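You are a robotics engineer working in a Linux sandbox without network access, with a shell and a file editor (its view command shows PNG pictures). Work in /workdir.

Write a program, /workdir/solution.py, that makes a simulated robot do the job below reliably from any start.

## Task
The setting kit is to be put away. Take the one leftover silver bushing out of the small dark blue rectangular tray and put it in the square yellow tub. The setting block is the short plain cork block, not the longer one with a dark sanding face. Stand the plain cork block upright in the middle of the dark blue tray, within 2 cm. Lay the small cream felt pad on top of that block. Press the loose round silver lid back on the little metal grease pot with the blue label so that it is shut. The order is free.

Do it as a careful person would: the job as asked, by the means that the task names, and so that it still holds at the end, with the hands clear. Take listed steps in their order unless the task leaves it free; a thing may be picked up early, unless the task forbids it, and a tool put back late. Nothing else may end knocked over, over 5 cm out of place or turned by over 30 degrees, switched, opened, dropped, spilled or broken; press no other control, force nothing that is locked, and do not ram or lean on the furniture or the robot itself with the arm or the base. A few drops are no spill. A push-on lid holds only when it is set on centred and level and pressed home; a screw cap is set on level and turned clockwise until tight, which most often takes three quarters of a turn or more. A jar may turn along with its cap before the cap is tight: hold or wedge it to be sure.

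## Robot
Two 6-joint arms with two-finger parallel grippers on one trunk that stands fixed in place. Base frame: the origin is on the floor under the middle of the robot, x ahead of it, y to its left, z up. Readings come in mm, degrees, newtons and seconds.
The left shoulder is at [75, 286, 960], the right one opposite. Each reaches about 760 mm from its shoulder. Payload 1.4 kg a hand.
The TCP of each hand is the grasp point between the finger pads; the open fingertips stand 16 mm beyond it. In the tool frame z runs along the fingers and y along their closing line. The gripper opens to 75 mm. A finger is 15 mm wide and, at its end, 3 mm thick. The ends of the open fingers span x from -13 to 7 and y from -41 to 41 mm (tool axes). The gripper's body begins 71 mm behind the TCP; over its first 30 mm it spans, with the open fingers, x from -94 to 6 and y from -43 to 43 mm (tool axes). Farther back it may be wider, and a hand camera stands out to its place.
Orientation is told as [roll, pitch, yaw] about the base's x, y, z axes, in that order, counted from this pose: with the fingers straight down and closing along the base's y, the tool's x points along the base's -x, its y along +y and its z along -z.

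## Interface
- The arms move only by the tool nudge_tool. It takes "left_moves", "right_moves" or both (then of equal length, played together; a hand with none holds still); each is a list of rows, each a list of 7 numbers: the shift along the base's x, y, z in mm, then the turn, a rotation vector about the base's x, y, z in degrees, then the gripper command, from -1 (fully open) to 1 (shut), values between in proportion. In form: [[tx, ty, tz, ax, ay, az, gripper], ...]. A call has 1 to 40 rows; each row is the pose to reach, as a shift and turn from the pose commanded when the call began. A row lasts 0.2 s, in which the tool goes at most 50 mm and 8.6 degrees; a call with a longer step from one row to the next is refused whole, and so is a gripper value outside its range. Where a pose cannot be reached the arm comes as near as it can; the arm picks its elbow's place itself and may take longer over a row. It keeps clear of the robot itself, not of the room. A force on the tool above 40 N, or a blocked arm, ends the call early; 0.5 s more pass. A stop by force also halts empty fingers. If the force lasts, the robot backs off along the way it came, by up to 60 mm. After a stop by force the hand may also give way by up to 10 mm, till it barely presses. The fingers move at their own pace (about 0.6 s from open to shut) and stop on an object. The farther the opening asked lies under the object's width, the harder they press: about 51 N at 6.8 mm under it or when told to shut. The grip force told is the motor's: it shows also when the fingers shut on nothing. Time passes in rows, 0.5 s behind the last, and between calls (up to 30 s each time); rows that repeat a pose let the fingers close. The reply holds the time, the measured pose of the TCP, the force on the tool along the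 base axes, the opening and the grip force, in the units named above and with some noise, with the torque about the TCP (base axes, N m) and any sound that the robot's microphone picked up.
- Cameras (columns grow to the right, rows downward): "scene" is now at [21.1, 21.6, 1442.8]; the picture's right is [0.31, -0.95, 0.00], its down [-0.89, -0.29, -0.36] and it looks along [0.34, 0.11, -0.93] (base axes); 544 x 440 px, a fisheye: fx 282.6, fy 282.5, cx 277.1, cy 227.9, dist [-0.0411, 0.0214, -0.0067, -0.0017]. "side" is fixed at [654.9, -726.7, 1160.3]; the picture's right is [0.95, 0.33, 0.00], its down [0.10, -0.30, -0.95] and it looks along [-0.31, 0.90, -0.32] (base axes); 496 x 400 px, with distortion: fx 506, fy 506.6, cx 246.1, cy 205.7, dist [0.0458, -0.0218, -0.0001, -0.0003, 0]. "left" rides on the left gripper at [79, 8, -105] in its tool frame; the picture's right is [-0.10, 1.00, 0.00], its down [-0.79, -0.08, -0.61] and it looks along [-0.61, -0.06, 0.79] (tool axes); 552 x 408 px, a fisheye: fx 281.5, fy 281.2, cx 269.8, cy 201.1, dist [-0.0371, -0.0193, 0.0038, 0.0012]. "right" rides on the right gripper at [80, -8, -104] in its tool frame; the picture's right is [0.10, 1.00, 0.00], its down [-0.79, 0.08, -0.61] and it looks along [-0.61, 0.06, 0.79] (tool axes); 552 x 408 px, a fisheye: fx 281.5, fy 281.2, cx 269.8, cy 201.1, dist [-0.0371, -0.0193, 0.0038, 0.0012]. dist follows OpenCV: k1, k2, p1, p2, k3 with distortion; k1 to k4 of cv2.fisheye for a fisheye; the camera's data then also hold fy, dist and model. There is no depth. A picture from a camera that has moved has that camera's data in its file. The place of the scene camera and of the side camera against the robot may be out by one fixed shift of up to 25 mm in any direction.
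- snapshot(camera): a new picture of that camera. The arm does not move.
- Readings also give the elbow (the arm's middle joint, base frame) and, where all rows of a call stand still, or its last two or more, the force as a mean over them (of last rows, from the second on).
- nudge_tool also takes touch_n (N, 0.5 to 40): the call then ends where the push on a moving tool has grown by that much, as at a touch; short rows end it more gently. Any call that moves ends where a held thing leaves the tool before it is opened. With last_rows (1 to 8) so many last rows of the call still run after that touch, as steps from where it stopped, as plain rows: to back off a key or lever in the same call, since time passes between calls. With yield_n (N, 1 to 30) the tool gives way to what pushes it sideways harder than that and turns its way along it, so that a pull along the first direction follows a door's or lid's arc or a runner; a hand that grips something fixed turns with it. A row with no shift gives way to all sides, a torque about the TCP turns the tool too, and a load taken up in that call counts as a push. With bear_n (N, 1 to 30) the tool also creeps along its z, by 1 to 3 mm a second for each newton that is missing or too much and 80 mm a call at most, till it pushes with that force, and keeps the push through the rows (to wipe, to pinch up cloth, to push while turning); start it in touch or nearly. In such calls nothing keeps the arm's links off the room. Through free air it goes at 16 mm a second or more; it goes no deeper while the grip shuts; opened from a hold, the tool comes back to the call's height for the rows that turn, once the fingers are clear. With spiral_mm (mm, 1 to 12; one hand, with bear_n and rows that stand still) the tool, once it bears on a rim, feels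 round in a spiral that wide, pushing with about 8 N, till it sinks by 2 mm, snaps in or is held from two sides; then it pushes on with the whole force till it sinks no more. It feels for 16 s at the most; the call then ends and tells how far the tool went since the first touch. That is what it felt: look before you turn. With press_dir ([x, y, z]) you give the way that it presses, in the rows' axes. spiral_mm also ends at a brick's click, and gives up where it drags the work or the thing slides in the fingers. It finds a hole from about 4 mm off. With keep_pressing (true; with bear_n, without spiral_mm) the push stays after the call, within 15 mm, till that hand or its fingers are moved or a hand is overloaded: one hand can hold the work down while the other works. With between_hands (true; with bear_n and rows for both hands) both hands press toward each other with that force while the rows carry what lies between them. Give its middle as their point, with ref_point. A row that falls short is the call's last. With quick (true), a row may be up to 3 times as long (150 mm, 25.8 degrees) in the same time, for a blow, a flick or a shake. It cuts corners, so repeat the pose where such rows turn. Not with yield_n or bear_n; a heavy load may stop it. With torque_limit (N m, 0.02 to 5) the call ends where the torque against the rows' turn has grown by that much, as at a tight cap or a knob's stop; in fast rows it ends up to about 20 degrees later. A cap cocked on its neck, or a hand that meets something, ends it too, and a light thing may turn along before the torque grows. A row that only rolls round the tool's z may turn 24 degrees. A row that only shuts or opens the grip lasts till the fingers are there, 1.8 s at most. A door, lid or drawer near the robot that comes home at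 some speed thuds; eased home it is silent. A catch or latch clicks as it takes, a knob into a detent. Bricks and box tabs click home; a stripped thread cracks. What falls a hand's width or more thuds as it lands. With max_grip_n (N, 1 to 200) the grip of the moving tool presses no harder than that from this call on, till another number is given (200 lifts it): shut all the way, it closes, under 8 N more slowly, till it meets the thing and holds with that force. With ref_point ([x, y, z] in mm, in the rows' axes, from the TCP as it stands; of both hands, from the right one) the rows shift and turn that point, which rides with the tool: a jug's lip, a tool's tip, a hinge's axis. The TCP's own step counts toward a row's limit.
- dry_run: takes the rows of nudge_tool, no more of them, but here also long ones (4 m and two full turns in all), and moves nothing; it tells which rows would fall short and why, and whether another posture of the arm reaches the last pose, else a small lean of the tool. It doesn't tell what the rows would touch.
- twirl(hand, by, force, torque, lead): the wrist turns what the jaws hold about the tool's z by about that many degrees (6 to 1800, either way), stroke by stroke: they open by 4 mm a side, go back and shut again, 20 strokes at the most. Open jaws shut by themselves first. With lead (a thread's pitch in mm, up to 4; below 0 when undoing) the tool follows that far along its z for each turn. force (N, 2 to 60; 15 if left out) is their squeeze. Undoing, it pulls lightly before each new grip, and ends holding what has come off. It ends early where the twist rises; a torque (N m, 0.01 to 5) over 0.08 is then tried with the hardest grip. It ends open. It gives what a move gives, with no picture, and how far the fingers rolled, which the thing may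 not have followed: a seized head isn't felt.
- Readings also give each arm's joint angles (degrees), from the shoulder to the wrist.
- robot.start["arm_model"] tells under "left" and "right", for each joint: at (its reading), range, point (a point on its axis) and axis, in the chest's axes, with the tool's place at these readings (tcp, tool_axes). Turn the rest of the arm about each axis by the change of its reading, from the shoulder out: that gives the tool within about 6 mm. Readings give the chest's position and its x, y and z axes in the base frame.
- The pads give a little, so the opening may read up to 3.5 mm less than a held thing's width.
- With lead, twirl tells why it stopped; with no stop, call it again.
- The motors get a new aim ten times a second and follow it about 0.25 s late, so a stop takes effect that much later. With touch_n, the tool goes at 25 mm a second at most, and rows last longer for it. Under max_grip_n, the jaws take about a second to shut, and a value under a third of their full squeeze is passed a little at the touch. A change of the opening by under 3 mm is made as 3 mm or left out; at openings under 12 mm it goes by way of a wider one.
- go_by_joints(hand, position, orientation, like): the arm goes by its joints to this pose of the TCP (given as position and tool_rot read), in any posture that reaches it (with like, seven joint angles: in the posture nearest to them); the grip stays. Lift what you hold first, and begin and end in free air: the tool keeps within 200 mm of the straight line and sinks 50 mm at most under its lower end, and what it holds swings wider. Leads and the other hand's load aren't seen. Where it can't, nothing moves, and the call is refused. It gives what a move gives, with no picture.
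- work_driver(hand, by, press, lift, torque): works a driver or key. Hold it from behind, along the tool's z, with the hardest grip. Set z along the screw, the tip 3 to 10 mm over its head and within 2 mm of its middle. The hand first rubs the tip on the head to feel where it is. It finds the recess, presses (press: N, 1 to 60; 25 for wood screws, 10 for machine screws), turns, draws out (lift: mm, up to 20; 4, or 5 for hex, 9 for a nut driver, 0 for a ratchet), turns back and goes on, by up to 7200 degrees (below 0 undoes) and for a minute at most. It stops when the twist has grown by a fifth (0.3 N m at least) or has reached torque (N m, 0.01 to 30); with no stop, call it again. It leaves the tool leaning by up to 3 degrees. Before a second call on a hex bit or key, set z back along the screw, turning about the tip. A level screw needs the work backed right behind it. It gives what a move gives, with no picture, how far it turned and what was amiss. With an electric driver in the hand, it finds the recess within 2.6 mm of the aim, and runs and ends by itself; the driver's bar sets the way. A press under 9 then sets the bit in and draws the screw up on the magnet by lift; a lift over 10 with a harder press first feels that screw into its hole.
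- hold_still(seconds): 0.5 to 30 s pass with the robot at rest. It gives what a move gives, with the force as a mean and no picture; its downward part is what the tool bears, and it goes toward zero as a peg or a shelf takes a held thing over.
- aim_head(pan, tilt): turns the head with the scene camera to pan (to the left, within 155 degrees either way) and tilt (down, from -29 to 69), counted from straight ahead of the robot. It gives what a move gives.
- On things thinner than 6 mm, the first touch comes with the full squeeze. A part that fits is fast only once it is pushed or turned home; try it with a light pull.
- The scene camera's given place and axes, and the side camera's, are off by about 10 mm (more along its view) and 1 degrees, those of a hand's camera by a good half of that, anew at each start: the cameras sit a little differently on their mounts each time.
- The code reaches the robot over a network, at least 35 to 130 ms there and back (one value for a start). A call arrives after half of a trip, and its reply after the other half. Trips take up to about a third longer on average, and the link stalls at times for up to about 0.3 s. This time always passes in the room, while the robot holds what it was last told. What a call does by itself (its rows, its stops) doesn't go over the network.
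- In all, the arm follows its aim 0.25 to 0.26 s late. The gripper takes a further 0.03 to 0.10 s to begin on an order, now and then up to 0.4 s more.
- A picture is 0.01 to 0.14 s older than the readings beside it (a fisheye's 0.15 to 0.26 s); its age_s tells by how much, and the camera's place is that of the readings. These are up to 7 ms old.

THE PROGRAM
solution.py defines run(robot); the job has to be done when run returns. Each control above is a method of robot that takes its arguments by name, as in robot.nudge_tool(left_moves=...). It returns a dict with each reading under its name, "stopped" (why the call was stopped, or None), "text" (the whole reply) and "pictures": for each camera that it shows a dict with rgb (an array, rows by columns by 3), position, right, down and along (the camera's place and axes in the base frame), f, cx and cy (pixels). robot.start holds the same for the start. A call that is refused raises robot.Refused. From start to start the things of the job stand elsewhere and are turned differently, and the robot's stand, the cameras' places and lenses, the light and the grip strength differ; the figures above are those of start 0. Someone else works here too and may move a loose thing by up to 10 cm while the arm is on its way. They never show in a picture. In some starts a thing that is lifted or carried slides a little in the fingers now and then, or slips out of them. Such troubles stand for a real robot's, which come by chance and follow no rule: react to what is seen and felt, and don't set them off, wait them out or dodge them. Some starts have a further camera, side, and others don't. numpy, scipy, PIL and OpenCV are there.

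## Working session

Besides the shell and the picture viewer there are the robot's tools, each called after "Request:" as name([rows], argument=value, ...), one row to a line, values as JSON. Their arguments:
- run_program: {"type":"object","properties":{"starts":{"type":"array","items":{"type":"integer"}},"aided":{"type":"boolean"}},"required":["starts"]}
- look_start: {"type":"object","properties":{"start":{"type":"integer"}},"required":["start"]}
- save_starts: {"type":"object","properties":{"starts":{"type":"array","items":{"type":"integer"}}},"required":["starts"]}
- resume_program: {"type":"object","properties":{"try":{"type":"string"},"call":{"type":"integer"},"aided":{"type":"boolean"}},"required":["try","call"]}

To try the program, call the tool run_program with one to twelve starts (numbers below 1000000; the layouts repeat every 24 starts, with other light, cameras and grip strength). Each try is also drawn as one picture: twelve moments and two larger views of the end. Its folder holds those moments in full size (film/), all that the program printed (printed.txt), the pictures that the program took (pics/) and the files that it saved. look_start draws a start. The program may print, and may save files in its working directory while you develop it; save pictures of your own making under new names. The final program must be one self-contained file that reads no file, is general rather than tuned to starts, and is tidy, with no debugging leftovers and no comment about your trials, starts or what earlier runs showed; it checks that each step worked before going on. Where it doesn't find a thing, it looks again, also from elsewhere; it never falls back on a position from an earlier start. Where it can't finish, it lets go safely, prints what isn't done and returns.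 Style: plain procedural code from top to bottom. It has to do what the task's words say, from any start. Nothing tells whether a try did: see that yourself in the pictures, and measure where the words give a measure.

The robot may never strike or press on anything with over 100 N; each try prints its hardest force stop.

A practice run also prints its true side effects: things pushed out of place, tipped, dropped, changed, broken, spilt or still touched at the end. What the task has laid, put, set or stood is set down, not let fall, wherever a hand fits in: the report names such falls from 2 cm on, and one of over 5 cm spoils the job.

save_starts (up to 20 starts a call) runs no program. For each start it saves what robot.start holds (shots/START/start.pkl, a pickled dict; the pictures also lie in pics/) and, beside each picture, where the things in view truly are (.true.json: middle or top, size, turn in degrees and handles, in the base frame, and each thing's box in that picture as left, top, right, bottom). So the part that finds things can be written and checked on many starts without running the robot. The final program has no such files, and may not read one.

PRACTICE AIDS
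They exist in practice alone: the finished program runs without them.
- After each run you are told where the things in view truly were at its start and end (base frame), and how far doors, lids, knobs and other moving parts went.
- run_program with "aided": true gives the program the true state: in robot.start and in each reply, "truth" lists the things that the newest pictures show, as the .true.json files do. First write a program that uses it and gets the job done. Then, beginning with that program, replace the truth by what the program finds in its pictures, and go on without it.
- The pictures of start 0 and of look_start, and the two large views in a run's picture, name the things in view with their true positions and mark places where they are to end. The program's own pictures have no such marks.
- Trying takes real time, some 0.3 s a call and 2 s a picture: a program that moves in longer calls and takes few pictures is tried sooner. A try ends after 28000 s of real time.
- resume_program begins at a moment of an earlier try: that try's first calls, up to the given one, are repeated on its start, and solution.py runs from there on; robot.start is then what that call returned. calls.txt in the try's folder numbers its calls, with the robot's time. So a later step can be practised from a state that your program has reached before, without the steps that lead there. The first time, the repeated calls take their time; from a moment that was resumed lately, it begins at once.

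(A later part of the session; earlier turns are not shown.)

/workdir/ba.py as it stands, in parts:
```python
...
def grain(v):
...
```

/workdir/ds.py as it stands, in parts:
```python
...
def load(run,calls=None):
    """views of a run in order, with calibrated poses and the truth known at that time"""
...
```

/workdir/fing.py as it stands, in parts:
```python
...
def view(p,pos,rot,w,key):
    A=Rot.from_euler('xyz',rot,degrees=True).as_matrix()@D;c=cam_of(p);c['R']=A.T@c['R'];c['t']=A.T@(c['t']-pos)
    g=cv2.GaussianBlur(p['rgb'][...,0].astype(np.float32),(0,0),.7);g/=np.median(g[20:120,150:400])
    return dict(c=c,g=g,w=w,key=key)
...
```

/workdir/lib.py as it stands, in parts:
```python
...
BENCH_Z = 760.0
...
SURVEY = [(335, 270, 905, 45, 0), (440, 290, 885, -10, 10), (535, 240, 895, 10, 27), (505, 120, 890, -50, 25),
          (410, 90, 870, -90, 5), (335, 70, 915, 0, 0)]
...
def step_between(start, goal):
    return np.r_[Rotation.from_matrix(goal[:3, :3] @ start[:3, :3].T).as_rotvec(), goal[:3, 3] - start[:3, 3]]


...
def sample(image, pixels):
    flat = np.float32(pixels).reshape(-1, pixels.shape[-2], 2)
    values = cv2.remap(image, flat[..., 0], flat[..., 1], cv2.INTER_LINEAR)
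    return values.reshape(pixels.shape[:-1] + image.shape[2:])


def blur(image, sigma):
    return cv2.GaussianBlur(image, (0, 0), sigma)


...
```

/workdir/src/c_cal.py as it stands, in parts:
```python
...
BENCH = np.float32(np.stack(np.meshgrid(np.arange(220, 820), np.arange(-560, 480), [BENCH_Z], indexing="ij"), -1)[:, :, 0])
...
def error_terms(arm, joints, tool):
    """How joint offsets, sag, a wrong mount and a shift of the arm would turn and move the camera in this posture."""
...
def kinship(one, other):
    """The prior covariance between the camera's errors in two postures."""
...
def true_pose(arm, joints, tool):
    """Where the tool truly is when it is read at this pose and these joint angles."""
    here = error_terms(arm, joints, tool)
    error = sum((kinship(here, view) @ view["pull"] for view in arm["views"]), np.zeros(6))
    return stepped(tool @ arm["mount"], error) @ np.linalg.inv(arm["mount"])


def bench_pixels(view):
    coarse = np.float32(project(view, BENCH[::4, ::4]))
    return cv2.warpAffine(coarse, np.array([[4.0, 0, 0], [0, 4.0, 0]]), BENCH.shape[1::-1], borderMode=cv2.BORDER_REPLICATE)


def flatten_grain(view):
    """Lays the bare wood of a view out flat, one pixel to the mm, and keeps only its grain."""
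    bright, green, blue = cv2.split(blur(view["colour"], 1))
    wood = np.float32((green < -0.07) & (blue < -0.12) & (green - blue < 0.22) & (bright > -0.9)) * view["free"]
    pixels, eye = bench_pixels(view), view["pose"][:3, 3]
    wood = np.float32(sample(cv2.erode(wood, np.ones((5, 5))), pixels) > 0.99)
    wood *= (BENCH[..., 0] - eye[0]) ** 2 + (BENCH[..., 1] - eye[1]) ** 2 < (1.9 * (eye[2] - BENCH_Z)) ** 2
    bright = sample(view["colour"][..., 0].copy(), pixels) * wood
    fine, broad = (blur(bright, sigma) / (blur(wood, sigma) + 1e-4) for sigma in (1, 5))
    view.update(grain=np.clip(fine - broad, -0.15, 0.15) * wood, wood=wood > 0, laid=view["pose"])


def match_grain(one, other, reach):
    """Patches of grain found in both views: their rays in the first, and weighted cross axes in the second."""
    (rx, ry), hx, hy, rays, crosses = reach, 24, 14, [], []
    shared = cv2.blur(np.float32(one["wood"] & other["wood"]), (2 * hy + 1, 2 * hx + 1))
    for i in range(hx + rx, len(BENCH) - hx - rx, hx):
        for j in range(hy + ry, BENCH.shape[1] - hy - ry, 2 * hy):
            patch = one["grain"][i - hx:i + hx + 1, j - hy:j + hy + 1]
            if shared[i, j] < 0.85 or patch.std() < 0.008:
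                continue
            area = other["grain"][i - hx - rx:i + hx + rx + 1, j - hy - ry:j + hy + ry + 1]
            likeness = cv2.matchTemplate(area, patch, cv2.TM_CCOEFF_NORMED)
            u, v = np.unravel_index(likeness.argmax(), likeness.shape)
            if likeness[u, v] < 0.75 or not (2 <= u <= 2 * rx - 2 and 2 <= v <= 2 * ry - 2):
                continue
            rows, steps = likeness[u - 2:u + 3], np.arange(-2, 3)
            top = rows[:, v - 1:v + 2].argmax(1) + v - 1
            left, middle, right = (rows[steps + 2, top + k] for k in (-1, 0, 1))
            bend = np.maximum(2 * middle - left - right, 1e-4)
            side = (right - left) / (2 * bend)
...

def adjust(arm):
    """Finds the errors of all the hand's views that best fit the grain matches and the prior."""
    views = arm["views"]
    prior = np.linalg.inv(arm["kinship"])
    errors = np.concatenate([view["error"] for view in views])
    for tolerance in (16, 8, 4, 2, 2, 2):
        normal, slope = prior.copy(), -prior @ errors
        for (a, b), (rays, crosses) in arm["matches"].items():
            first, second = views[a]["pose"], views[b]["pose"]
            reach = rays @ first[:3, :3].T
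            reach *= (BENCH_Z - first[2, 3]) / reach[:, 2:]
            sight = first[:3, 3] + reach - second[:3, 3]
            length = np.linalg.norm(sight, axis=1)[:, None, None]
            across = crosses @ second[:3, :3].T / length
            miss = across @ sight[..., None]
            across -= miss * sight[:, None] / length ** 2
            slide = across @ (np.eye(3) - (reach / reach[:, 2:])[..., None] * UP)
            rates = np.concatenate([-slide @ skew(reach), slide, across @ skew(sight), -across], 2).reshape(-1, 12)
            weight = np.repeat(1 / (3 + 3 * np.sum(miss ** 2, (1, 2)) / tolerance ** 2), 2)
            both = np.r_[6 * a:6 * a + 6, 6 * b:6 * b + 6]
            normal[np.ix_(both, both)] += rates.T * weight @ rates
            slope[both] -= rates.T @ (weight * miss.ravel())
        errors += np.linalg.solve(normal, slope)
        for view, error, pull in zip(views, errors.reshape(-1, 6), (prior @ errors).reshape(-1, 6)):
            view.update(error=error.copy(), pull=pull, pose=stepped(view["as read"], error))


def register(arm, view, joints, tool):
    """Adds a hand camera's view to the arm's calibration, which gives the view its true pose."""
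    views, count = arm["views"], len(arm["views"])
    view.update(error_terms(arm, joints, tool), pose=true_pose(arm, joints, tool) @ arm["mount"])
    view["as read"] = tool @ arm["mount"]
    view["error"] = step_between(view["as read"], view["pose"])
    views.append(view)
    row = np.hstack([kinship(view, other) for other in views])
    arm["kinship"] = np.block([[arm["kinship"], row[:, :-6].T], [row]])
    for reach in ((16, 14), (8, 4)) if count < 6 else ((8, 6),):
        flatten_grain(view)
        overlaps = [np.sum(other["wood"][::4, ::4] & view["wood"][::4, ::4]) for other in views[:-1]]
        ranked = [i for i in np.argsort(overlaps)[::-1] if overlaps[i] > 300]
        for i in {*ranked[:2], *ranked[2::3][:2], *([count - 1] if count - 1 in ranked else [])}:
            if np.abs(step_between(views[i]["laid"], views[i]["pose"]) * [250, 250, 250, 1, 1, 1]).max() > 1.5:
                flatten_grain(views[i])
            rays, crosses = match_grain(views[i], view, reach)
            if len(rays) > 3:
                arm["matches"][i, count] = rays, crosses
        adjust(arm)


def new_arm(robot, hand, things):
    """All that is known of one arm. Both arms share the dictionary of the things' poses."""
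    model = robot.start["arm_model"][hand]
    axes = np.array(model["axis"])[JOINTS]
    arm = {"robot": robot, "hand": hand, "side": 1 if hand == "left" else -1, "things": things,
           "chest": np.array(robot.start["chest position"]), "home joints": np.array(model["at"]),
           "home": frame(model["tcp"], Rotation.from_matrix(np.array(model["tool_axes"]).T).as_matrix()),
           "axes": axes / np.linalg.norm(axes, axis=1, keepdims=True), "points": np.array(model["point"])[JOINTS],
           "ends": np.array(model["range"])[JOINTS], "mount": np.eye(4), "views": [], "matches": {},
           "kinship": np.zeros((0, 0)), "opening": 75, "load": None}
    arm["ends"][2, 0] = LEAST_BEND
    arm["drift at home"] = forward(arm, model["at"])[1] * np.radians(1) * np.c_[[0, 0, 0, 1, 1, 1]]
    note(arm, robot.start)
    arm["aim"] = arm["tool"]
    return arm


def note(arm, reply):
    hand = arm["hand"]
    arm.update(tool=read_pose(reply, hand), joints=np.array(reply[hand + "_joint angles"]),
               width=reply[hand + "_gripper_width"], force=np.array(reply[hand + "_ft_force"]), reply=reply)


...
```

```bash
cd /workdir; cat src/g_plan.py src/h_job.py src/z_dev.py
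```

```text
# ---------------------------------------------------------------- choosing hand and grasp

def backed(pose, rise):
    """The pose drawn up by so much, and back along the middle of the fingers' wedge where that leans."""
    lean = np.arccos(np.clip(-pose[2, 2], -1, 1))
    return shifted(pose, rise * (UP - np.r_[pose[:2, 2], 0] / (np.sin(lean) + 1e-9) * np.tan(max(0, lean - WEDGE / 2))))


def best_pose(arm, options, opening, but, gap):
    """Of (cost, pose) options, the cheapest one that is clear of the things and in reach, also when raised."""
    points, rated, best = hand_points(opening), [], (np.inf, None)
    for cost, pose in options:
        twist = twist_of(arm, pose)
        if abs(twist) < 110 and np.linalg.norm((pose[:3, 3] - arm["points"][0])[:2]) < 740:
            room = clearance(arm["things"], carried(pose, points), but)
            if room > gap:
                rated.append((cost + (twist / 70) ** 2 + (max(0, gap + 6 - room) / 2) ** 2, pose))
    for cost, pose in sorted(rated, key=lambda option: option[0]):
        if cost >= best[0]:
            break
        spare = aim_for(arm, backed(pose, 885 - pose[2, 3]))[2]
        spare = min(spare, aim_for(arm, pose)[2]) if spare > 2 else spare
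        cost += (max(0, 12 - spare) / 4) ** 2
        if spare > 2 and cost < best[0]:
            best = cost, pose
    return best


def grasps(name, pose):
    """Groups of (cost, tool pose) options; after any grasp of a group the thing can be set down alike."""
    groups = {}
    for lean in (10, 0, 20, 30, 40):
        for yaw in range(0, 360, 15 if name in ROUND else 90):
            axes = leaning(yaw_of(pose) + yaw, lean)
            lowest = min(axes[2] @ [x, 0, 16] for x in (FINGER[0, 1], FINGER_BACK))
            grasp = frame(pose[:3, 3] + [*-(axes @ GRASPS[name]["middle"])[:2], GRASPS[name]["tips"] - lowest], axes)
            cost = ((lean - 8) / 15) ** 2 + (0 if name in ROUND or yaw % 180 == 0 else GRASPS[name]["crosswise"])
            groups.setdefault({"bushing": 0, "lid": lean}.get(name, (lean, yaw)), []).append((cost, grasp))
    return groups.values()


def spots(things, name, held):
    """(cost, tool pose) options that set a thing, held like this, in its place."""
    target = things[TARGETS[name]]
    if name == "bushing":
        return tub_spots(target)
    turns = {"lid": range(0, 360, 15), "block": [a + b for a in (0, 180) for b in (0, -9, 9, -18, 18)],
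             "pad": range(0, 360, 15)}[name]
    return [(0 if name == "lid" else (wrapped(2 * yaw) / 40) ** 2,
             upright(target[:3, 3] + SEATS[name] * UP, yaw_of(target) + yaw) @ np.linalg.inv(held)) for yaw in turns]


def tub_spots(tub):
    """The finger wedge centred in the tub's mouth, as deep as may be, so that the bushing hardly falls."""
    options = []
    for lean in range(15, 65, 5):
        points = finger_points(14) @ leaning(0, lean).T
        lowest = points[:, 2].min()
        for depth in range(44, 19, -3):
            inside = points[points[:, 2] < lowest + depth + 4, 0]
            pose = frame([-(inside.min() + inside.max()) / 2, 0, HEIGHTS["tub"] - depth - lowest], leaning(0, lean))
            cost = ((46 - depth) / 5) ** 2 + ((lean - 22) / 25) ** 2
            options += [(cost, tub @ upright(0, side + yaw) @ pose) for side in (0, 90, 180, 270) for yaw in (0, 15, -15, 30, -30)]
    return options


def opening_for(name, held):
    return min(75, np.ptp(carried(held, solid(name))[:, 1]) + 22)


def best_spot(arm, name, held):
    options = spots(arm["things"], name, held)
    if name == "bushing":
        return best_pose(arm, options, 14, {name}, 3.5)
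    return best_pose(arm, options, opening_for(name, held), {name, "block"} if name == "pad" else {name}, 2)


def plan(arms, name):
    """The arm and the thing's pose in its tool axes that suit both taking it and setting it down, or None."""
    pose, best, choice = arms[0]["things"][name], np.inf, None
    for arm in arms:
        for options in grasps(name, pose):
            opening = opening_for(name, np.linalg.inv(options[0][1]) @ pose)
            cost, grasp = best_pose(arm, options, opening, {name}, 2)
            if cost < best:
                held = np.linalg.inv(grasp) @ pose
                cost += best_spot(arm, name, held)[0]
                if cost < best:
                    best, choice = cost, (arm, held)
    return choice


# ---------------------------------------------------------------- taking and setting down

def stayed(arm, name, planned):
    """Tells whether a thing shows about where it was when the move was planned. If it doesn't show, seeks it."""
    things = arm["things"]
    if name not in look(arm, name):
        if not look_round(arm, name, planned[:3, 3]):
            del things[name]
        return False
    step = step_between(planned, things[name])
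    return np.linalg.norm(step[3:]) < 15 and np.linalg.norm(step[:3]) < 0.2


def holding(arm):
    return arm["width"] > arm["grasp width"] - 3


def let_go(arm, opening):
    """Opens the fingers and draws the hand back up, clear of what it held."""
    grip(arm, opening, max_grip_n=200)
    arm["load"] = None
    goal = backed(hand_pose(arm), 65)
    return any(reach(arm, goal, 8, pace, 3) < 15 for pace in (15, 8, 8))


def take(arm, name, held):
    """Picks a thing up, checking on the way down that it is still there. Tells whether the fingers shut on it."""
    things, planned = arm["things"], arm["things"][name]
    clear, opening = HEIGHTS[name] - GRASPS[name]["tips"], opening_for(name, held)

    def grasp(rise):
        return shifted(things[name] @ np.linalg.inv(held), rise * UP)

    arm["opening"] = opening
    if not travel(arm, grasp(60)) or not stayed(arm, name, planned):
        return False
    if reach(arm, grasp(clear + 9), 2) > 6 or not stayed(arm, name, planned):
        return False
    if reach(arm, grasp(clear + 4), 2, 8) > 5 or reach(arm, grasp(0), 1.0, 6, 4) > 5:
        return False
    if name == "pad":
        press(arm, 4)
        press(arm, 2)
    grip(arm, 0, max_grip_n=GRASPS[name]["squeeze"])
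    if not 4 < arm["width"] < opening - 12:
        let_go(arm, opening)
        return False
    arm.update({"load": name, "held": np.linalg.inv(hand_pose(arm)) @ things.pop(name),
                "taken at": hand_pose(arm), "grasp width": arm["width"]})
    look(arm)
    reach(arm, shifted(hand_pose(arm), 30 * UP), 8, 12)
    look(arm)
    return True


def seat_lid(arm, goal):
    """Lowers the lid onto the pot and presses till it snaps home."""
    reach(arm, shifted(goal, 6 * UP), 0.7, 4, 8)
    reach(arm, shifted(goal, 1 * UP), 0.7, 3, 2)
    for force in (3, 6, 9, 12, 15, 18, 21):
        press(arm, force)
        if "snap" in arm["reply"]["text"]:
            break
    snapped = "snap" in arm["reply"]["text"]
    press(arm, 1)
    return snapped


def set_down(arm, goal):
    reach(arm, shifted(goal, -UP), 1.5, 6, 3)
    press(arm, 4)
    press(arm, 1)


def release(arm):
    """Lets the load go where it is, and looks where it has come to rest."""
    name, pose = arm["load"], hand_pose(arm) @ arm["held"]
    let_go(arm, 14 if name == "bushing" else opening_for(name, arm["held"]))
    return name, pose


def put(arm, name):
    """Carries the load to its place and sets it down there. Tells whether it did."""
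    things, target = arm["things"], TARGETS[name]
    planned, spot = things[target], best_spot(arm, name, arm["held"])[1]

    def goal(rise):
        pose = things[target] @ np.linalg.inv(planned) @ spot
        return backed(pose, rise) if name == "bushing" else shifted(pose, rise * UP)

    if spot is None or not travel(arm, goal({"bushing": 75, "pad": 60}.get(name, 40))):
        return False
    if not holding(arm) or not stayed(arm, target, planned):
        return False
    if reach(arm, goal(50 if name == "bushing" else 15), 2, 12) > 6 or not holding(arm):
        return False
    look(arm)
    if apart(planned, things[target]) > 15:
        return False
    if name == "lid":
        if not seat_lid(arm, goal(0)):
            return False
    elif name == "bushing":
        reach(arm, goal(15), 3, 8, 3)
        reach(arm, goal(0), 3, 8, 3)
    else:
        set_down(arm, goal(0))
    look(arm)
    name, pose = release(arm)
    if name != "bushing":
        things[name] = upright([*pose[:2, 3], things[target][2, 3] + SEATS[name]], yaw_of(pose))
        stayed(arm, name, things[name])
    return True


def give_up_load(arm):
    """Puts the load back where it was taken, or looks where it has fallen."""
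    name, things = arm["load"], arm["things"]
    if holding(arm) and travel(arm, shifted(arm["taken at"], 30 * UP)):
        set_down(arm, arm["taken at"])
    place = hand_pose(arm)[:3, 3]
    release(arm)
    look_round(arm, name, place)


def attempt(arms, name):
    """One try at taking a thing and putting it in its place."""
    choice = plan(arms, name) if locate(arms, TARGETS[name]) and locate(arms, name) else None
    if choice is None or not take(choice[0], name, choice[1]):
        return False
    arm = choice[0]
    for _ in range(4):
        if holding(arm) and locate([arm], TARGETS[name]) and put(arm, name):
            return True
    give_up_load(arm)
    return False


def run(robot):
    things = {}
    arms = [new_arm(robot, hand, things) for hand in ("right", "left")]
    arms[0]["other"], arms[1]["other"] = arms[1], arms[0]
    views = survey(arms[0]) + survey(arms[1])
    for name in COLOURS:
        pose = find(views, name, things)
        if pose is not None:
            things[name] = pose
    for name in ("lid", "bushing", "block", "pad"):
        if not any(attempt(arms, name) for _ in range(6)):
            print("not done:", name)
    for arm in arms:
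        park(arm)


# ================================================================ development harness
import pickle, time, traceback
np.set_printoptions(precision=1, suppress=True, linewidth=200)
NM = {'tray': 'bit tray', 'tub': 'parts tub', 'block': 'plain cork block', 'pad': 'felt pad', 'pot': 'grease pot',
      'lid': 'lid', 'bushing': 'tuner bushing', 'sanding block': 'sanding block'}
DEV = {'truth': {}, 'log': [], 'n': 0}
ARMS = []


def TRUTH():
    out = {}
    for n, k in NM.items():
        t = DEV['truth'].get(k)
        if t:
            out[n] = upright([*t['centre'][:2], t['foot_top_z'][0]], t['yaw'] + {'block': 90, 'pad': -4.5}.get(n, 0))
    return out


def ERR(arm, goal):
    return step_between(goal, hand_pose(arm)) * [57.3, 57.3, 57.3, 1, 1, 1]


def SOUND(arm):
    return [l for l in arm['reply']['text'].split('\n') if not l.startswith(('time', 'left', 'right', 'chest', 'head', 'truth', 'stops so far'))]


class Proxy:
    def __init__(self, robot):
        self.robot, self.start, self.Refused = robot, robot.start, robot.Refused
        self.keep('start', {}, robot.start)

    def keep(self, name, args, reply):
        for t in reply.get('truth') or []:
            DEV['truth'][t['name']] = t
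        light = {k: v for k, v in reply.items() if k != 'pictures'}
        light['pictures'] = {c: {k: v for k, v in p.items() if k != 'rgb'} for c, p in (reply.get('pictures') or {}).items()}
        DEV['log'].append((name, args, light, [(a['load'], a.get('held'), a['opening']) for a in ARMS[::-1]]))
        if reply.get('stopped'):
            print('  STOP', len(DEV['log']) - 1, reply['stopped'])

    def __getattr__(self, name):
        def call(**args):
            reply = getattr(self.robot, name)(**args)
            self.keep(name, args, reply)
            return reply
        return call


_run, _snap, _new_arm, _reach, _press, _look, _take, _put, _grip, _fit_load = run, snap, new_arm, reach, press, look, take, put, grip, fit_load
TRACE = []


def T(*a):
    TRACE.append(f"{len(DEV['log']) - 1:4d} " + ' '.join(str(x) for x in a))


def new_arm(*a):
    ARMS.append(_new_arm(*a))
    return ARMS[-1]


def snap(arm):
    view = _snap(arm)
    view['call'] = len(DEV['log']) - 1
    view['load'], view['held'], view['things'] = arm['load'], arm.get('held'), dict(arm['things'])
    return view


def reach(arm, goal, *a):
    n = len(DEV['log'])
    r = _reach(arm, goal, *a)
    DEV['goal'] = goal
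    if len(DEV['log']) > n:
        T('   reach', a, goal[:3, 3].round(), 'calls', len(DEV['log']) - n, 'err', ERR(arm, goal), 'F', arm['force'], 'w', arm['width'], SOUND(arm) or '')
    return r


def press(arm, f):
    r = _press(arm, f)
    T('   press', f, 'err', ERR(arm, DEV['goal']), 'F', arm['force'], SOUND(arm) or '')
    return r


def grip(arm, o, **k):
    r = _grip(arm, o, **k)
    T('   grip', round(o), 'w', arm['width'], 'err', ERR(arm, DEV['goal']), SOUND(arm) or '')
    return r


def look(arm, *w):
    before = dict(arm['things'])
    r = _look(arm, *w)
    T('   look', w, sorted(r), {n: step_between(before[n], p)[3:] for n, p in arm['things'].items() if n in before and np.abs(before[n] - p).max() > 2} or '')
    return r


def fit_load(arm, view):
    r = _fit_load(arm, view)
    T('   load', step_between(arm['held'], r['pose']) * [57, 57, 57, 1, 1, 1], 'support %.2f shown %.2f miss %.2f' % (r['support'], r['shown'], r['miss']))
    return r


_look_round = look_round


def look_round(arm, name, place):
    T('ROUND', name, place)
    r = _look_round(arm, name, place)
    print('round', name, r, len(DEV['log']), end='; ')
    return r


def take(arm, name, held):
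    T('TAKE', name, arm['hand'])
    r = _take(arm, name, held)
    if not r:
        print('take failed', name, len(DEV['log']), end='; ')
    return r


def put(arm, name):
    T('PUT', name)
    r = _put(arm, name)
    if not r:
        print('put failed', name, len(DEV['log']), end='; ')
    return r


def run(robot):
    t0 = time.process_time()
    try:
        _run(Proxy(robot))
    except Exception:
        traceback.print_exc(file=__import__('sys').stdout)
    views = {a['hand']: {'mount': a['mount'], 'views': [{k: v[k] for k in ('pose', 'call', 'width', 'tool', 'joints', 'load', 'held', 'things')} for v in a['views']]} for a in ARMS}
    pickle.dump({'log': DEV['log'], 'views': views}, open('log.pkl', 'wb'))
    open('trace.txt', 'w').write('\n'.join(TRACE) + '\n')
    print('calls', len(DEV['log']), 'pictures', sum(len(a['views']) for a in ARMS), 'cpu', round(time.process_time() - t0), 'snap', sum('snap' in l[2]['text'].replace('snapshot', '') for l in DEV['log']))
```

```bash
cd /workdir; cat runs/011_start16/printed.txt | cut -c1-400; grep -n -A60 "TAKE block" runs/011_start16/trace.txt | cut -c1-260 | head -70
```

```text
round bushing True 67; take failed bushing 71; take failed block 97; take failed block 101; take failed block 105; take failed block 109; take failed block 112; take failed block 116; not done: block
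calls 146 pictures 44 cpu 174 snap 1
65:  93 TAKE block right
66-  95    reach (4.0,) [ 340. -168.  859.] calls 1 err [-0.3  0.1 -0.   0.3 -0.1 -0.6] F [0.6 0.5 2.1] w 71.0 
67-  96    look ('block',) ['block', 'lid', 'pad', 'tray', 'tub'] {'block': array([ 0.4, 15.1,  0. ])}
68:  96 TAKE block left
69-  99    reach (4.0,) [ 346. -148.  859.] calls 1 err [-0.1 -0.1  0.1 -0.1 -0.3  2.3] F [-1.3  2.9 -0.1] w 52.9 
70- 100    look ('block',) ['block', 'pad'] {'block': array([ -1. , -16.2,   0. ]), 'pad': array([ -1.7, -14. ,   0. ])}
71: 100 TAKE block right
72- 103    reach (4.0,) [ 340. -169.  859.] calls 1 err [-0.2  0.1  0.2 -1.   0.1 -1.1] F [ 0.2 -0.6  0.6] w 71.0 
73- 104    look ('block',) ['block', 'lid', 'pad', 'tray', 'tub'] {'block': array([ 1.1, 16.3, -0. ]), 'pad': array([ 1.7, 14.1, -0. ])}
74: 104 TAKE block left
75- 107    reach (4.0,) [ 346. -148.  859.] calls 1 err [ 0.2  0.1 -0.  -0.7  0.2  0.5] F [-4.1  5.9 -0.6] w 52.9 
76- 108    look ('block',) ['block', 'pad'] {'block': array([ -1.2, -16.1,   0. ]), 'pad': array([ -1.7, -14.3,   0. ])}
77: 108 TAKE block right
78- 111    look ('block',) ['block', 'lid', 'pad', 'tray', 'tub'] {'block': array([ 1.2, 15.9,  0. ]), 'pad': array([ 1.7, 14.3,  0. ])}
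79: 111 TAKE block left
80- 114    reach (4.0,) [ 346. -148.  859.] calls 1 err [ 0.2  0.1  0.2 -0.1  0.9 -0.7] F [-3.9  6.3 -1.7] w 52.9 
81- 115    look ('block',) ['block', 'pad'] {'block': array([ -1.3, -15.9,   0. ]), 'pad': array([ -1.7, -14.3,   0. ])}
82- 115 TAKE pad right
83- 118    reach (4.0,) [ 411. -167.  837.] calls 1 err [ 0.1  0.1 -0.2 -0.3 -0.9 -1.4] F [-0.3 -0.7  1.8] w 58.1 
84- 119    look ('pad',) ['block', 'lid', 'pad', 'tub'] {'block': array([ 1.2, 15.8,  0. ]), 'pad': array([ 1.2, 14.2, -0. ])}
85- 120    reach (2,) [ 412. -152.  790.] calls 1 err [ 0.3 -0.   0.2 -0.1  0.4 -0.7] F [-0.2 -0.4  2. ] w 58.1 
86- 121    look ('pad',) ['block', 'pad'] 
87- 122    reach (2, 8) [ 412. -152.  785.] calls 1 err [ 0.3 -0.  -0.   0.3  1.  -0.6] F [-0.9 -0.4  1.9] w 58.1 
88- 126    reach (1.0, 6, 4) [ 412. -152.  777.] calls 4 err [-0.2  0.3  0.  -1.  -0.6  1. ] F [-0.6 -0.2  6.5] w 58.1 
89- 127    press 4 err [-0.3  0.4 -0.  -1.4 -0.7  1.1] F [-0.9 -1.2  3.4] 
90- 128    press 2 err [-0.3  0.7 -0.  -2.8 -0.9  1.3] F [0.  0.  2.6] 
91- 129    grip 0 w 34.8 err [-0.1  0.6  0.  -2.3 -1.   1.3] 
92- 130    load [-0.1  0.3 -0.1 -4.6 -1.   4.4] support 0.93 shown 0.71 miss 0.38
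93- 130    look () ['block'] 
94- 131    reach (8, 12) [ 409. -153.  808.] calls 1 err [-0.2  0.5  0.  -0.2  0.8 -2.7] F [-0.3  1.2 -1.6] w 34.8 
95- 132    load [-0.1 -2.8 -0.  -2.2 -1.1  3.6] support 0.98 shown 0.70 miss 0.27
96- 132    look () ['block'] 
97- 132 PUT pad
98- 133    reach (10,) [ 409. -152.  858.] calls 1 err [ 0.  -0.  -0.   0.4 -0.2 -1.1] F [ 0.   0.9 -2.1] w 34.8 
99- 135    load [-0.1 -1.4 -0.1 -3.  -1.1  3.5] support 0.95 shown 0.70 miss 0.38
100- 135    look ('block',) ['block', 'tub'] 
101- 136    reach (2, 12) [ 346. -158.  838.] calls 1 err [-0.5  0.  -0.1  0.7 -0.3 -1. ] F [-0.1 -0.4  2.8] w 34.8 
102- 137    load [-0.1 -2.9 -0.  -2.2 -1.2  3.5] support 0.95 shown 0.71 miss 0.32
103- 137    look () ['block', 'tub'] 
104- 138    reach (1.5, 6, 3) [ 345. -158.  822.] calls 1 err [-0.2  0.3 -0.2  0.5 -0.6  1. ] F [ 0.5 -0.7  3.9] w 34.8 
105- 139    press 4 err [-0.3  0.2 -0.2  0.6 -1.   0.9] F [0.3 0.7 4.3] 
106- 140    press 1 err [-0.3  0.2 -0.3  0.7 -1.1  1.2] F [-2.3 -1.7  1.5] 
107- 141    load [-0.1 -3.  -0.  -1.9 -1.2  3.3] support 0.95 shown 0.71 miss 0.33
108- 141    look () ['tub'] 
109- 142    grip 58 w 57.8 err [-0.3  0.2 -0.2  0.7 -0.9  1.4] 
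110- 143    reach (8, 15, 3) [ 346. -159.  888.] calls 1 err [-0.1  0.2 -0.1  0.1  0.1 -1.4] F [ 1.5 -1.3 -1.9] w 57.8 
111- 144    look ('pad',) ['pad', 'tray', 'tub'] {'tray': array([-0.1, -2.4, -0. ])}
```

```bash
cd /workdir; ls runs/011_start20 runs/011_start15; cat runs/011_start20/printed.txt | cut -c1-600; tail -5 runs/011_start20/calls.txt | cut -c1-300; cat runs/011_start15/printed.txt | cut -c1-400; nproc; free -m; cat ds.py
```

```text
runs/011_start15:
pics
printed.txt
solution.py

runs/011_start20:
calls.txt
film
film.png
pics
printed.txt
solution.py
86 179.1 s nudge_tool
87 181.0 s nudge_tool
88 181.0 s snapshot
89 184.2 s nudge_tool
90 213.8 s nudge_tool
2
               total        used        free      shared  buff/cache   available
Mem:            3984         354        3638          13         213        3630
Swap:              0           0           0
import pickle,glob,json,types,os,numpy as np,cv2
from lib import *
np.set_printoptions(precision=2,suppress=True,linewidth=200)
NM={'tray':'bit tray','tub':'parts tub','block':'plain cork block','pad':'felt pad','pot':'grease pot','lid':'lid','bushing':'tuner bushing','sanding block':'sanding block'}
def tp(t,n): return upright([*t['centre'][:2],t['foot_top_z'][0]],t['yaw']+{'block':90,'pad':-4.5}.get(n,0))
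def load(run,calls=None):
    """views of a run in order, with calibrated poses and the truth known at that time"""
    run=run if run.startswith('runs') else 'runs/'+run
    D=pickle.load(open(run+'/log.pkl','rb'));L=D['log']
    snaps=[i for i,l in enumerate(L) if l[0]=='snapshot']
    fs=[f for f in sorted(glob.glob(run+'/pics/*.png')) if not f.split('/')[-1].startswith('000')]
    assert len(fs)==len(snaps),(len(fs),len(snaps))
    V={v['call']:(h,v) for h in D['views'] for v in D['views'][h]['views']};T={};out=[];age={}
    fmap=dict(zip(snaps,fs))
    for i,l in enumerate(L):
        for t in l[2].get('truth') or []: T[t['name']]=t;age[t['name']]=i
        if i in V and (calls is None or i in calls):
            h,v=V[i];pic=dict(l[2]['pictures'][h],rgb=cv2.imread(fmap[i])[...,::-1]);view=view_of(pic);mount=D['views'][h]['mount']
            view['bare']=view['free'].copy()
            hide_hand(view,view['pose']@np.linalg.inv(mount),v['width'])
            view.update(v,hand=h,mount=mount,rgb=pic['rgb'],run=run[5:],truth={n:tp(T[k],n) for n,k in NM.items() if k in T},raw={n:T[k] for n,k in NM.items() if k in T},fresh={n for n,k in NM.items() if age.get(k)==i})
            out.append(view)
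    return out
def bright(rgb):
    g=np.percentile(rgb[...,0],80);return np.uint8(np.clip(rgb[...,::-1]*(190/g),0,255))
def draw(im,view,name,pose,col=(0,255,0),k=1):
    for p in edge_pixels(view,name,pose)[1]: cv2.circle(im,(int(round((p[0]+.5)*k-.5)),int(round((p[1]+.5)*k-.5))),1 if k>1 else 0,col,-1)
def mont(ims,cols,path='/tmp/m.png'):
    ims=list(ims)
    while len(ims)%cols: ims.append(ims[0]*0)
    cv2.imwrite(path,np.vstack([np.hstack(ims[i:i+cols]) for i in range(0,len(ims),cols)]))
def label(im,s): return cv2.putText(im,s,(3,12),0,.42,(0,255,0))
def gauge(V):
    """moves each view's truth into the arm's calibrated frame"""
    for h in('left','right'):
        P=[]
        for v in V:
            if v['hand']!=h: continue
            for n in('tray','tub','pot','pad','lid'):
                if n in v['fresh'] and n!=v['load'] and np.linalg.norm(v['pose'][:3,3]-v['truth'][n][:3,3])<330 and abs(v['truth'][n][2,3]-760)<1.5:
                    p=coarse_fit(v,n,v['truth'][n],grid(18,2),[0]);f=fine_fit(v,n,p,[0,0,0 if n in ROUND else 10,10,10,0])
                    if f['support']>.75 and f['shown']>.7: P.append((v['truth'][n][:2,3],f['pose'][:2,3]))
        if not P: continue
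        a,b=map(np.array,zip(*P));w=np.ones(len(a));c=a.mean(0)
        A=np.zeros((len(a),2,4));A[:,0,0]=A[:,1,1]=1;A[:,0,2]=-(a-c)[:,1];A[:,1,2]=(a-c)[:,0];A[:,:,3]=a-c
        for it in range(8):
            N=np.einsum('n,nij,nik->jk',w,A,A)+np.diag([0,0,300,3000]);x=np.linalg.solve(N,np.einsum('n,nij,ni->j',w,A,b-a));r=np.linalg.norm(A@x-(b-a),axis=1);w=1/(1+(r/1.5)**2)
        for v in V:
            if v['hand']==h:
                v['gt']={}
                for n,p in v['truth'].items():
                    d=p[:2,3]-c;v['gt'][n]=frame(p[:3,3]+[x[0]-d[1]*x[2]+d[0]*x[3],x[1]+d[0]*x[2]+d[1]*x[3],0],turn('z',np.degrees(x[2]))@p[:3,:3])
        print(V[0]['run'],h,len(a),x[:2],'rot %.2f scale %.3f'%(np.degrees(x[2]),x[3]),'res %.1f'%np.median(r))
def build(run):
    f=f'/tmp/ds/{run}.pkl'
    if not os.path.exists(f):
        V=load(run);gauge(V);os.makedirs('/tmp/ds',exist_ok=True)
        pickle.dump({v['call']:v.get('gt') for v in V},open(f,'wb'))
def data(run,calls=None):
    build(run);G=pickle.load(open(f'/tmp/ds/{run}.pkl','rb'));V=load(run,calls)
    for v in V: v['gt']=G[v['call']]
    return V
def shots(starts):
    from tools_truth import truth
    C=pickle.load(open('truecams.pkl','rb'));out=[]
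    for s in starts:
        st=pickle.load(open(f'shots/{s}/start.pkl','rb'));T={}
        for k in range(s%24,80,24): T.update(truth(k))
        for h in('left','right'):
            pic=st['pictures'][h];v=view_of(pic);c,used=C[s,h];tool=read_pose(st,h);hide_hand(v,tool,72);hide_hand(v,tool,84)
            if len(used)<3: continue
            v.update(pose=frame(c['t'],c['R']),rgb=pic['rgb'],load=None,hand=h,run=f's{s}',call=0,gt={n:tp(T[k],n) for n,k in NM.items() if k in T},fresh=set(NM))
            out.append(v)
    return out
```

```bash
cd /workdir; for r in 011_start16 011_start20 011_start11 010_start7; do echo $r; awk '{d=$2-p; if (d>6) printf "%s:%.0f(%s) ", $1,d,$4; p=$2} END {print "total",p}' runs/$r/calls.txt; done; cat runs/011_start14/printed.txt; grep -A45 "TAKE pad" runs/011_start14/trace.txt | cut -c1-200 | head -60
```

```text
011_start16
14:7(nudge_tool) 27:21(nudge_tool) 78:30(snapshot) 79:32(nudge_tool) 98:8(nudge_tool) 101:8(nudge_tool) 103:32(nudge_tool) 106:8(nudge_tool) 109:8(nudge_tool) 113:8(nudge_tool) 116:9(nudge_tool) 134:7(nudge_tool) 145:7(nudge_tool) total 465.3
011_start20
27:18(nudge_tool) 65:10(nudge_tool) 66:6(nudge_tool) 90:30(nudge_tool) total 213.8
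011_start11
14:6(nudge_tool) 27:20(nudge_tool) 54:17(nudge_tool) 64:10(nudge_tool) 66:32(nudge_tool) 67:30(snapshot) 70:8(nudge_tool) 101:33(nudge_tool) 149:7(nudge_tool) total 438.5
010_start7
14:6(nudge_tool) 27:6(nudge_tool) 70:8(nudge_tool) total 257.2
take failed pad 119; take failed pad 123; calls 158 pictures 45 cpu 168 snap 1
 115 TAKE pad right
 117    reach (4.0,) [477. -45. 837.] calls 1 err [ 0.2 -0.3 -0.  -0.1 -0.5  1.7] F [2.  1.8 0. ] w 58.2 
 118    look ('pad',) ['block', 'lid', 'pad', 'tub'] {'pad': array([-5.5, 60.9, -0. ])}
 118 TAKE pad right
 119    reach (10,) [476. -45. 865.] calls 1 err [-0.1 -0.   0.3  0.9  0.7  0.7] F [-1.9 -0.1 -3. ] w 58.2 
 121    reach (4.0,) [470.  15. 837.] calls 1 err [-0.   0.1  0.  -0.3 -0.5  0.3] F [ 5.2  3.  -0.8] w 58.2 
 122    look ('pad',) ['lid', 'pad'] {'pad': array([-3. , 35.3, -0. ])}
 122 TAKE pad right
 123    reach (10,) [470.  13. 865.] calls 1 err [ 0.   0.   0.2 -0.9  1.9  0.1] F [ 0.5  0.  -2.3] w 58.2 
 125    reach (4.0,) [467.  50. 837.] calls 1 err [-0.1  0.3 -0.2 -0.6 -1.1 -1.7] F [-7.  -6.4  0.2] w 58.2 
 126    look ('pad',) ['pad'] 
 131    reach (2,) [466.  50. 790.] calls 5 err [ 0.4 -0.5 -0.2  2.4  1.6  4.6] F [ 4.3  4.1 -1.4] w 58.2 
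 132    look ('pad',) ['pad'] 
 134    reach (2, 8) [465.  50. 785.] calls 2 err [-0.  -0.  -0.1 -0.1  0.7  1.6] F [-1.5 -1.6  1.2] w 58.2 
 138    reach (1.0, 6, 4) [465.  50. 777.] calls 4 err [ 0.3 -0.3  0.   1.2  1.1  1.2] F [4.  4.  2.8] w 58.2 
 139    press 4 err [ 0.2 -0.2 -0.   0.9  0.6  0.8] F [-4.4 -4.3  3.3] 
 140    press 2 err [ 0.3 -0.4 -0.1  1.1  0.7  1.4] F [4.2 3.7 4. ] 
 141    grip 0 w 34.4 err [ 0.2 -0.3  0.   0.6  0.2  1.3] 
 142    load [ 0.  -1.6 -0.1 -4.   0.1  5.3] support 0.85 shown 0.72 miss 0.29
 142    look () [] 
 143    reach (8, 12) [466.  50. 808.] calls 1 err [-0.2  0.3 -0.  -0.8 -0.6 -4. ] F [-0.2  0.  -2.6] w 34.4 
 144    load [-0.  -0.5  0.  -5.5  0.   6.1] support 0.73 shown 0.73 miss 0.35
 144    look () [] 
 144 PUT pad
 145    reach (10,) [465.  49. 866.] calls 1 err [ 0.4 -0.4  0.   1.9  2.2  3.4] F [-2.5 -1.2 -1.6] w 34.4 
 147    load [-0.1 -0.7  0.  -4.7  0.   5.2] support 0.72 shown 0.70 miss 0.45
 147    look ('block',) ['block', 'lid', 'tray', 'tub'] 
 148    reach (2, 12) [361. -59. 846.] calls 1 err [-0.3  0.2 -0.2  0.1 -0.6  0.4] F [-0.5  0.4  1.8] w 34.4 
 149    load [-0.1 -2.3  0.  -1.5 -0.2  3.1] support 0.61 shown 0.72 miss 0.34
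 149    look () ['block', 'lid', 'tray', 'tub'] 
 150    reach (1.5, 6, 3) [361. -58. 830.] calls 1 err [-0.   0.2 -0.2 -0.8  0.1  1. ] F [-1.1 -0.4  2.8] w 34.4 
 151    press 4 err [-0.1  0.2 -0.1 -0.9 -0.   0.8] F [-1.   0.1  4.2] 
 152    press 1 err [ 0.   0.1 -0.1 -0.8  0.5  1.1] F [-0.8 -0.2  1. ] 
 153    load [-0.1 -2.4  0.  -2.  -0.2  3.6] support 0.76 shown 0.73 miss 0.34
 153    look () ['lid', 'tray'] 
 154    grip 58 w 58.6 err [ 0.   0.1 -0.1 -0.7 -0.   1. ] 
 155    reach (8, 15, 3) [360. -58. 896.] calls 1 err [-0.3  0.3  0.  -0.1  0.1 -2.5] F [ 0.6 -0.9 -2.4] w 58.6 
 156    look ('pad',) ['lid', 'pad', 'tray', 'tub'] 
```

```bash
cd /workdir; cp -r src /tmp/src_bak1; python - <<'EOF'
import re
def sub(f,a,b):
    s=open(f).read(); assert s.count(a)==1,(f,a,s.count(a)); open(f,'w').write(s.replace(a,b))
c='src/c_cal.py'
s=open(c).read()
i,j=s.index('def flatten_grain'),s.index('def match_grain')
s=s[:i]+'''def bare_wood(view):
    """All that the calibration keeps of a view: where it shows bare wood, and how bright that is."""
    bright, green, blue = cv2.split(blur(view["colour"], 1))
    wood = (green < -0.07) & (blue < -0.12) & (green - blue < 0.22) & (bright > -0.9) & (view["free"] > 0)
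    return {"lens": view["lens"], "bare": cv2.erode(np.uint8(wood), np.ones((5, 5))),
            "bright": np.float16(view["colour"][..., 0])}


def flatten_grain(shot):
    """Lays the bare wood of a shot out flat, one pixel to the mm, and keeps only its grain."""
    pixels, eye = bench_pixels(shot), shot["pose"][:3, 3]
    wood = np.float32(sample(np.float32(shot["bare"]), pixels) > 0.99)
    wood *= (BENCH[..., 0] - eye[0]) ** 2 + (BENCH[..., 1] - eye[1]) ** 2 < (1.9 * (eye[2] - BENCH_Z)) ** 2
    bright = sample(np.float32(shot["bright"]), pixels) * wood
    fine, broad = (blur(bright, sigma) / (blur(wood, sigma) + 1e-4) for sigma in (1, 5))
    shot.update(grain=np.int8(np.round(800 * np.clip(fine - broad, -0.15, 0.15) * wood)), wood=wood > 0, laid=shot["pose"])


'''+s[j:]
s=s.replace('''            patch = one["grain"][i - hx:i + hx + 1, j - hy:j + hy + 1]
            if shared[i, j] < 0.85 or patch.std() < 0.008:
                continue
            area = other["grain"][i - hx - rx:i + hx + rx + 1, j - hy - ry:j + hy + ry + 1]
''','''            patch = np.float32(one["grain"][i - hx:i + hx + 1, j - hy:j + hy + 1])
            if shared[i, j] < 0.85 or patch.std() < 6.4:
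                continue
            area = np.float32(other["grain"][i - hx - rx:i + hx + rx + 1, j - hy - ry:j + hy + ry + 1])
''').replace("found in both views","found in both shots")
i,j=s.index('def adjust'),s.index('def new_arm')
t=s[i:j]
t=t[:t.index('def register')].replace('views','shots').replace('view','shot')+'''def register(arm, view):
    """Adds a shot of the bench, from a view, to the arm's calibration. The shot comes to hold the view's true pose."""
    shots, count, joints, tool = arm["shots"], len(arm["shots"]), view["joints"], view["tool"]
    shot = {**bare_wood(view), **error_terms(arm, joints, tool), "as read": tool @ arm["mount"],
            "pose": true_pose(arm, joints, tool) @ arm["mount"]}
    shot["error"] = step_between(shot["as read"], shot["pose"])
    shots.append(shot)
    row = np.hstack([kinship(shot, other) for other in shots])
    arm["kinship"] = np.block([[arm["kinship"], row[:, :-6].T], [row]])
    for reach in ((16, 14), (8, 4)) if count < len(SURVEY) else ((8, 6),):
        flatten_grain(shot)
        overlaps = [np.sum(other["wood"][::4, ::4] & shot["wood"][::4, ::4]) for other in shots[:-1]]
        ranked = [i for i in np.argsort(overlaps)[::-1] if overlaps[i] > 300]
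        for i in {*ranked[:2], *ranked[2::3][:2], *([count - 1] if count - 1 in ranked else [])}:
            if np.abs(step_between(shots[i]["laid"], shots[i]["pose"]) * [250, 250, 250, 1, 1, 1]).max() > 1.5:
                flatten_grain(shots[i])
            rays, crosses = match_grain(shots[i], shot, reach)
            if len(rays) > 3:
                arm["matches"][i, count] = rays, crosses
        adjust(arm)
    return shot


'''
s=s[:i]+t+s[j:]
s=s.replace('kinship(here, view) @ view["pull"] for view in arm["views"]','kinship(here, shot) @ shot["pull"] for shot in arm["shots"]').replace('"views": []','"shots": []')
s=s.replace('"opening": 75, "load": None}','"opening": 75, "load": None, "snapped": False}')
s=s.replace('''               width=reply[hand + "_gripper_width"], force=np.array(reply[hand + "_ft_force"]), reply=reply)
''','''               width=reply[hand + "_gripper_width"], snapped=arm["snapped"] or "heard: snap" in reply["text"])
''')
s+='''def holding(arm):
    return arm["width"] > 3


''' if s.endswith('\n\n\n') else '''
def holding(arm):
    return arm["width"] > 3


'''
open(c,'w').write(s)
EOF
tail -12 src/c_cal.py | cat -A | cut -c1-100 | tail -12; grep -h "heard" runs/01*/trace.txt | sed 's/.*\[\(.heard\)/\1/' | sort | uniq -c | sort -rn | head; python - <<'EOF'
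import pickle
D=pickle.load(open('/workdir/runs/011_start14/log.pkl','rb'))
for l in D['log']:
    if 'heard' in l[2]['text']: print(repr(l[2]['text'][-500:]), [k for k in l[2]])
EOF
```

```text
    arm.update(tool=read_pose(reply, hand), joints=np.array(reply[hand + "_joint angles"]),$
               width=reply[hand + "_gripper_width"], snapped=arm["snapped"] or "heard: snap" in repl
$
$
def hand_pose(arm):$
    return true_pose(arm, arm["joints"], arm["tool"])$
$
$
def holding(arm):$
    return arm["width"] > 3$
$
$
     15 'heard: snap']
"right_position: [273.3, -407.4, 937.6]\nright_tool_rot: [1.7, 1.4, -26.0]\nright_ft_force: [1.7, 0.1, -0.2]\nright_moment: [-0.01, 0.03, -0.01]\nright_gripper_width: 75.0\nright_grip_force: 0.1\nright_joint angles: [-27.6, 4.6, 0.0, 109.8, 67.1, 88.3, -1.6]\nright_elbow: [95.9, -319.0, 1223.0]\nleft joints allow a turn about the tool's z of: [120.0, -120.0]\nchest position: [-0.1, -0.1, 960.1]\nchest axes: [[1.0, 0.0, 0.0001], [0.0, 1.0, 0.0], [-0.0001, 0.0, 1.0]]\nhead pan, tilt: [-12.0, 68.8]\nheard: snap" ['stopped', 'text', 'time', 'left_position', 'left_tool_rot', 'left_ft_force', 'left_moment', 'left_gripper_width', 'left_grip_force', 'left_joint angles', 'left_elbow', 'right_position', 'right_tool_rot', 'right_ft_force', 'right_moment', 'right_gripper_width', 'right_grip_force', 'right_joint angles', 'right_elbow', "left joints allow a turn about the tool's z of", 'chest position', 'chest axes', 'head pan, tilt', 'heard', 'truth', 'pictures']
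```

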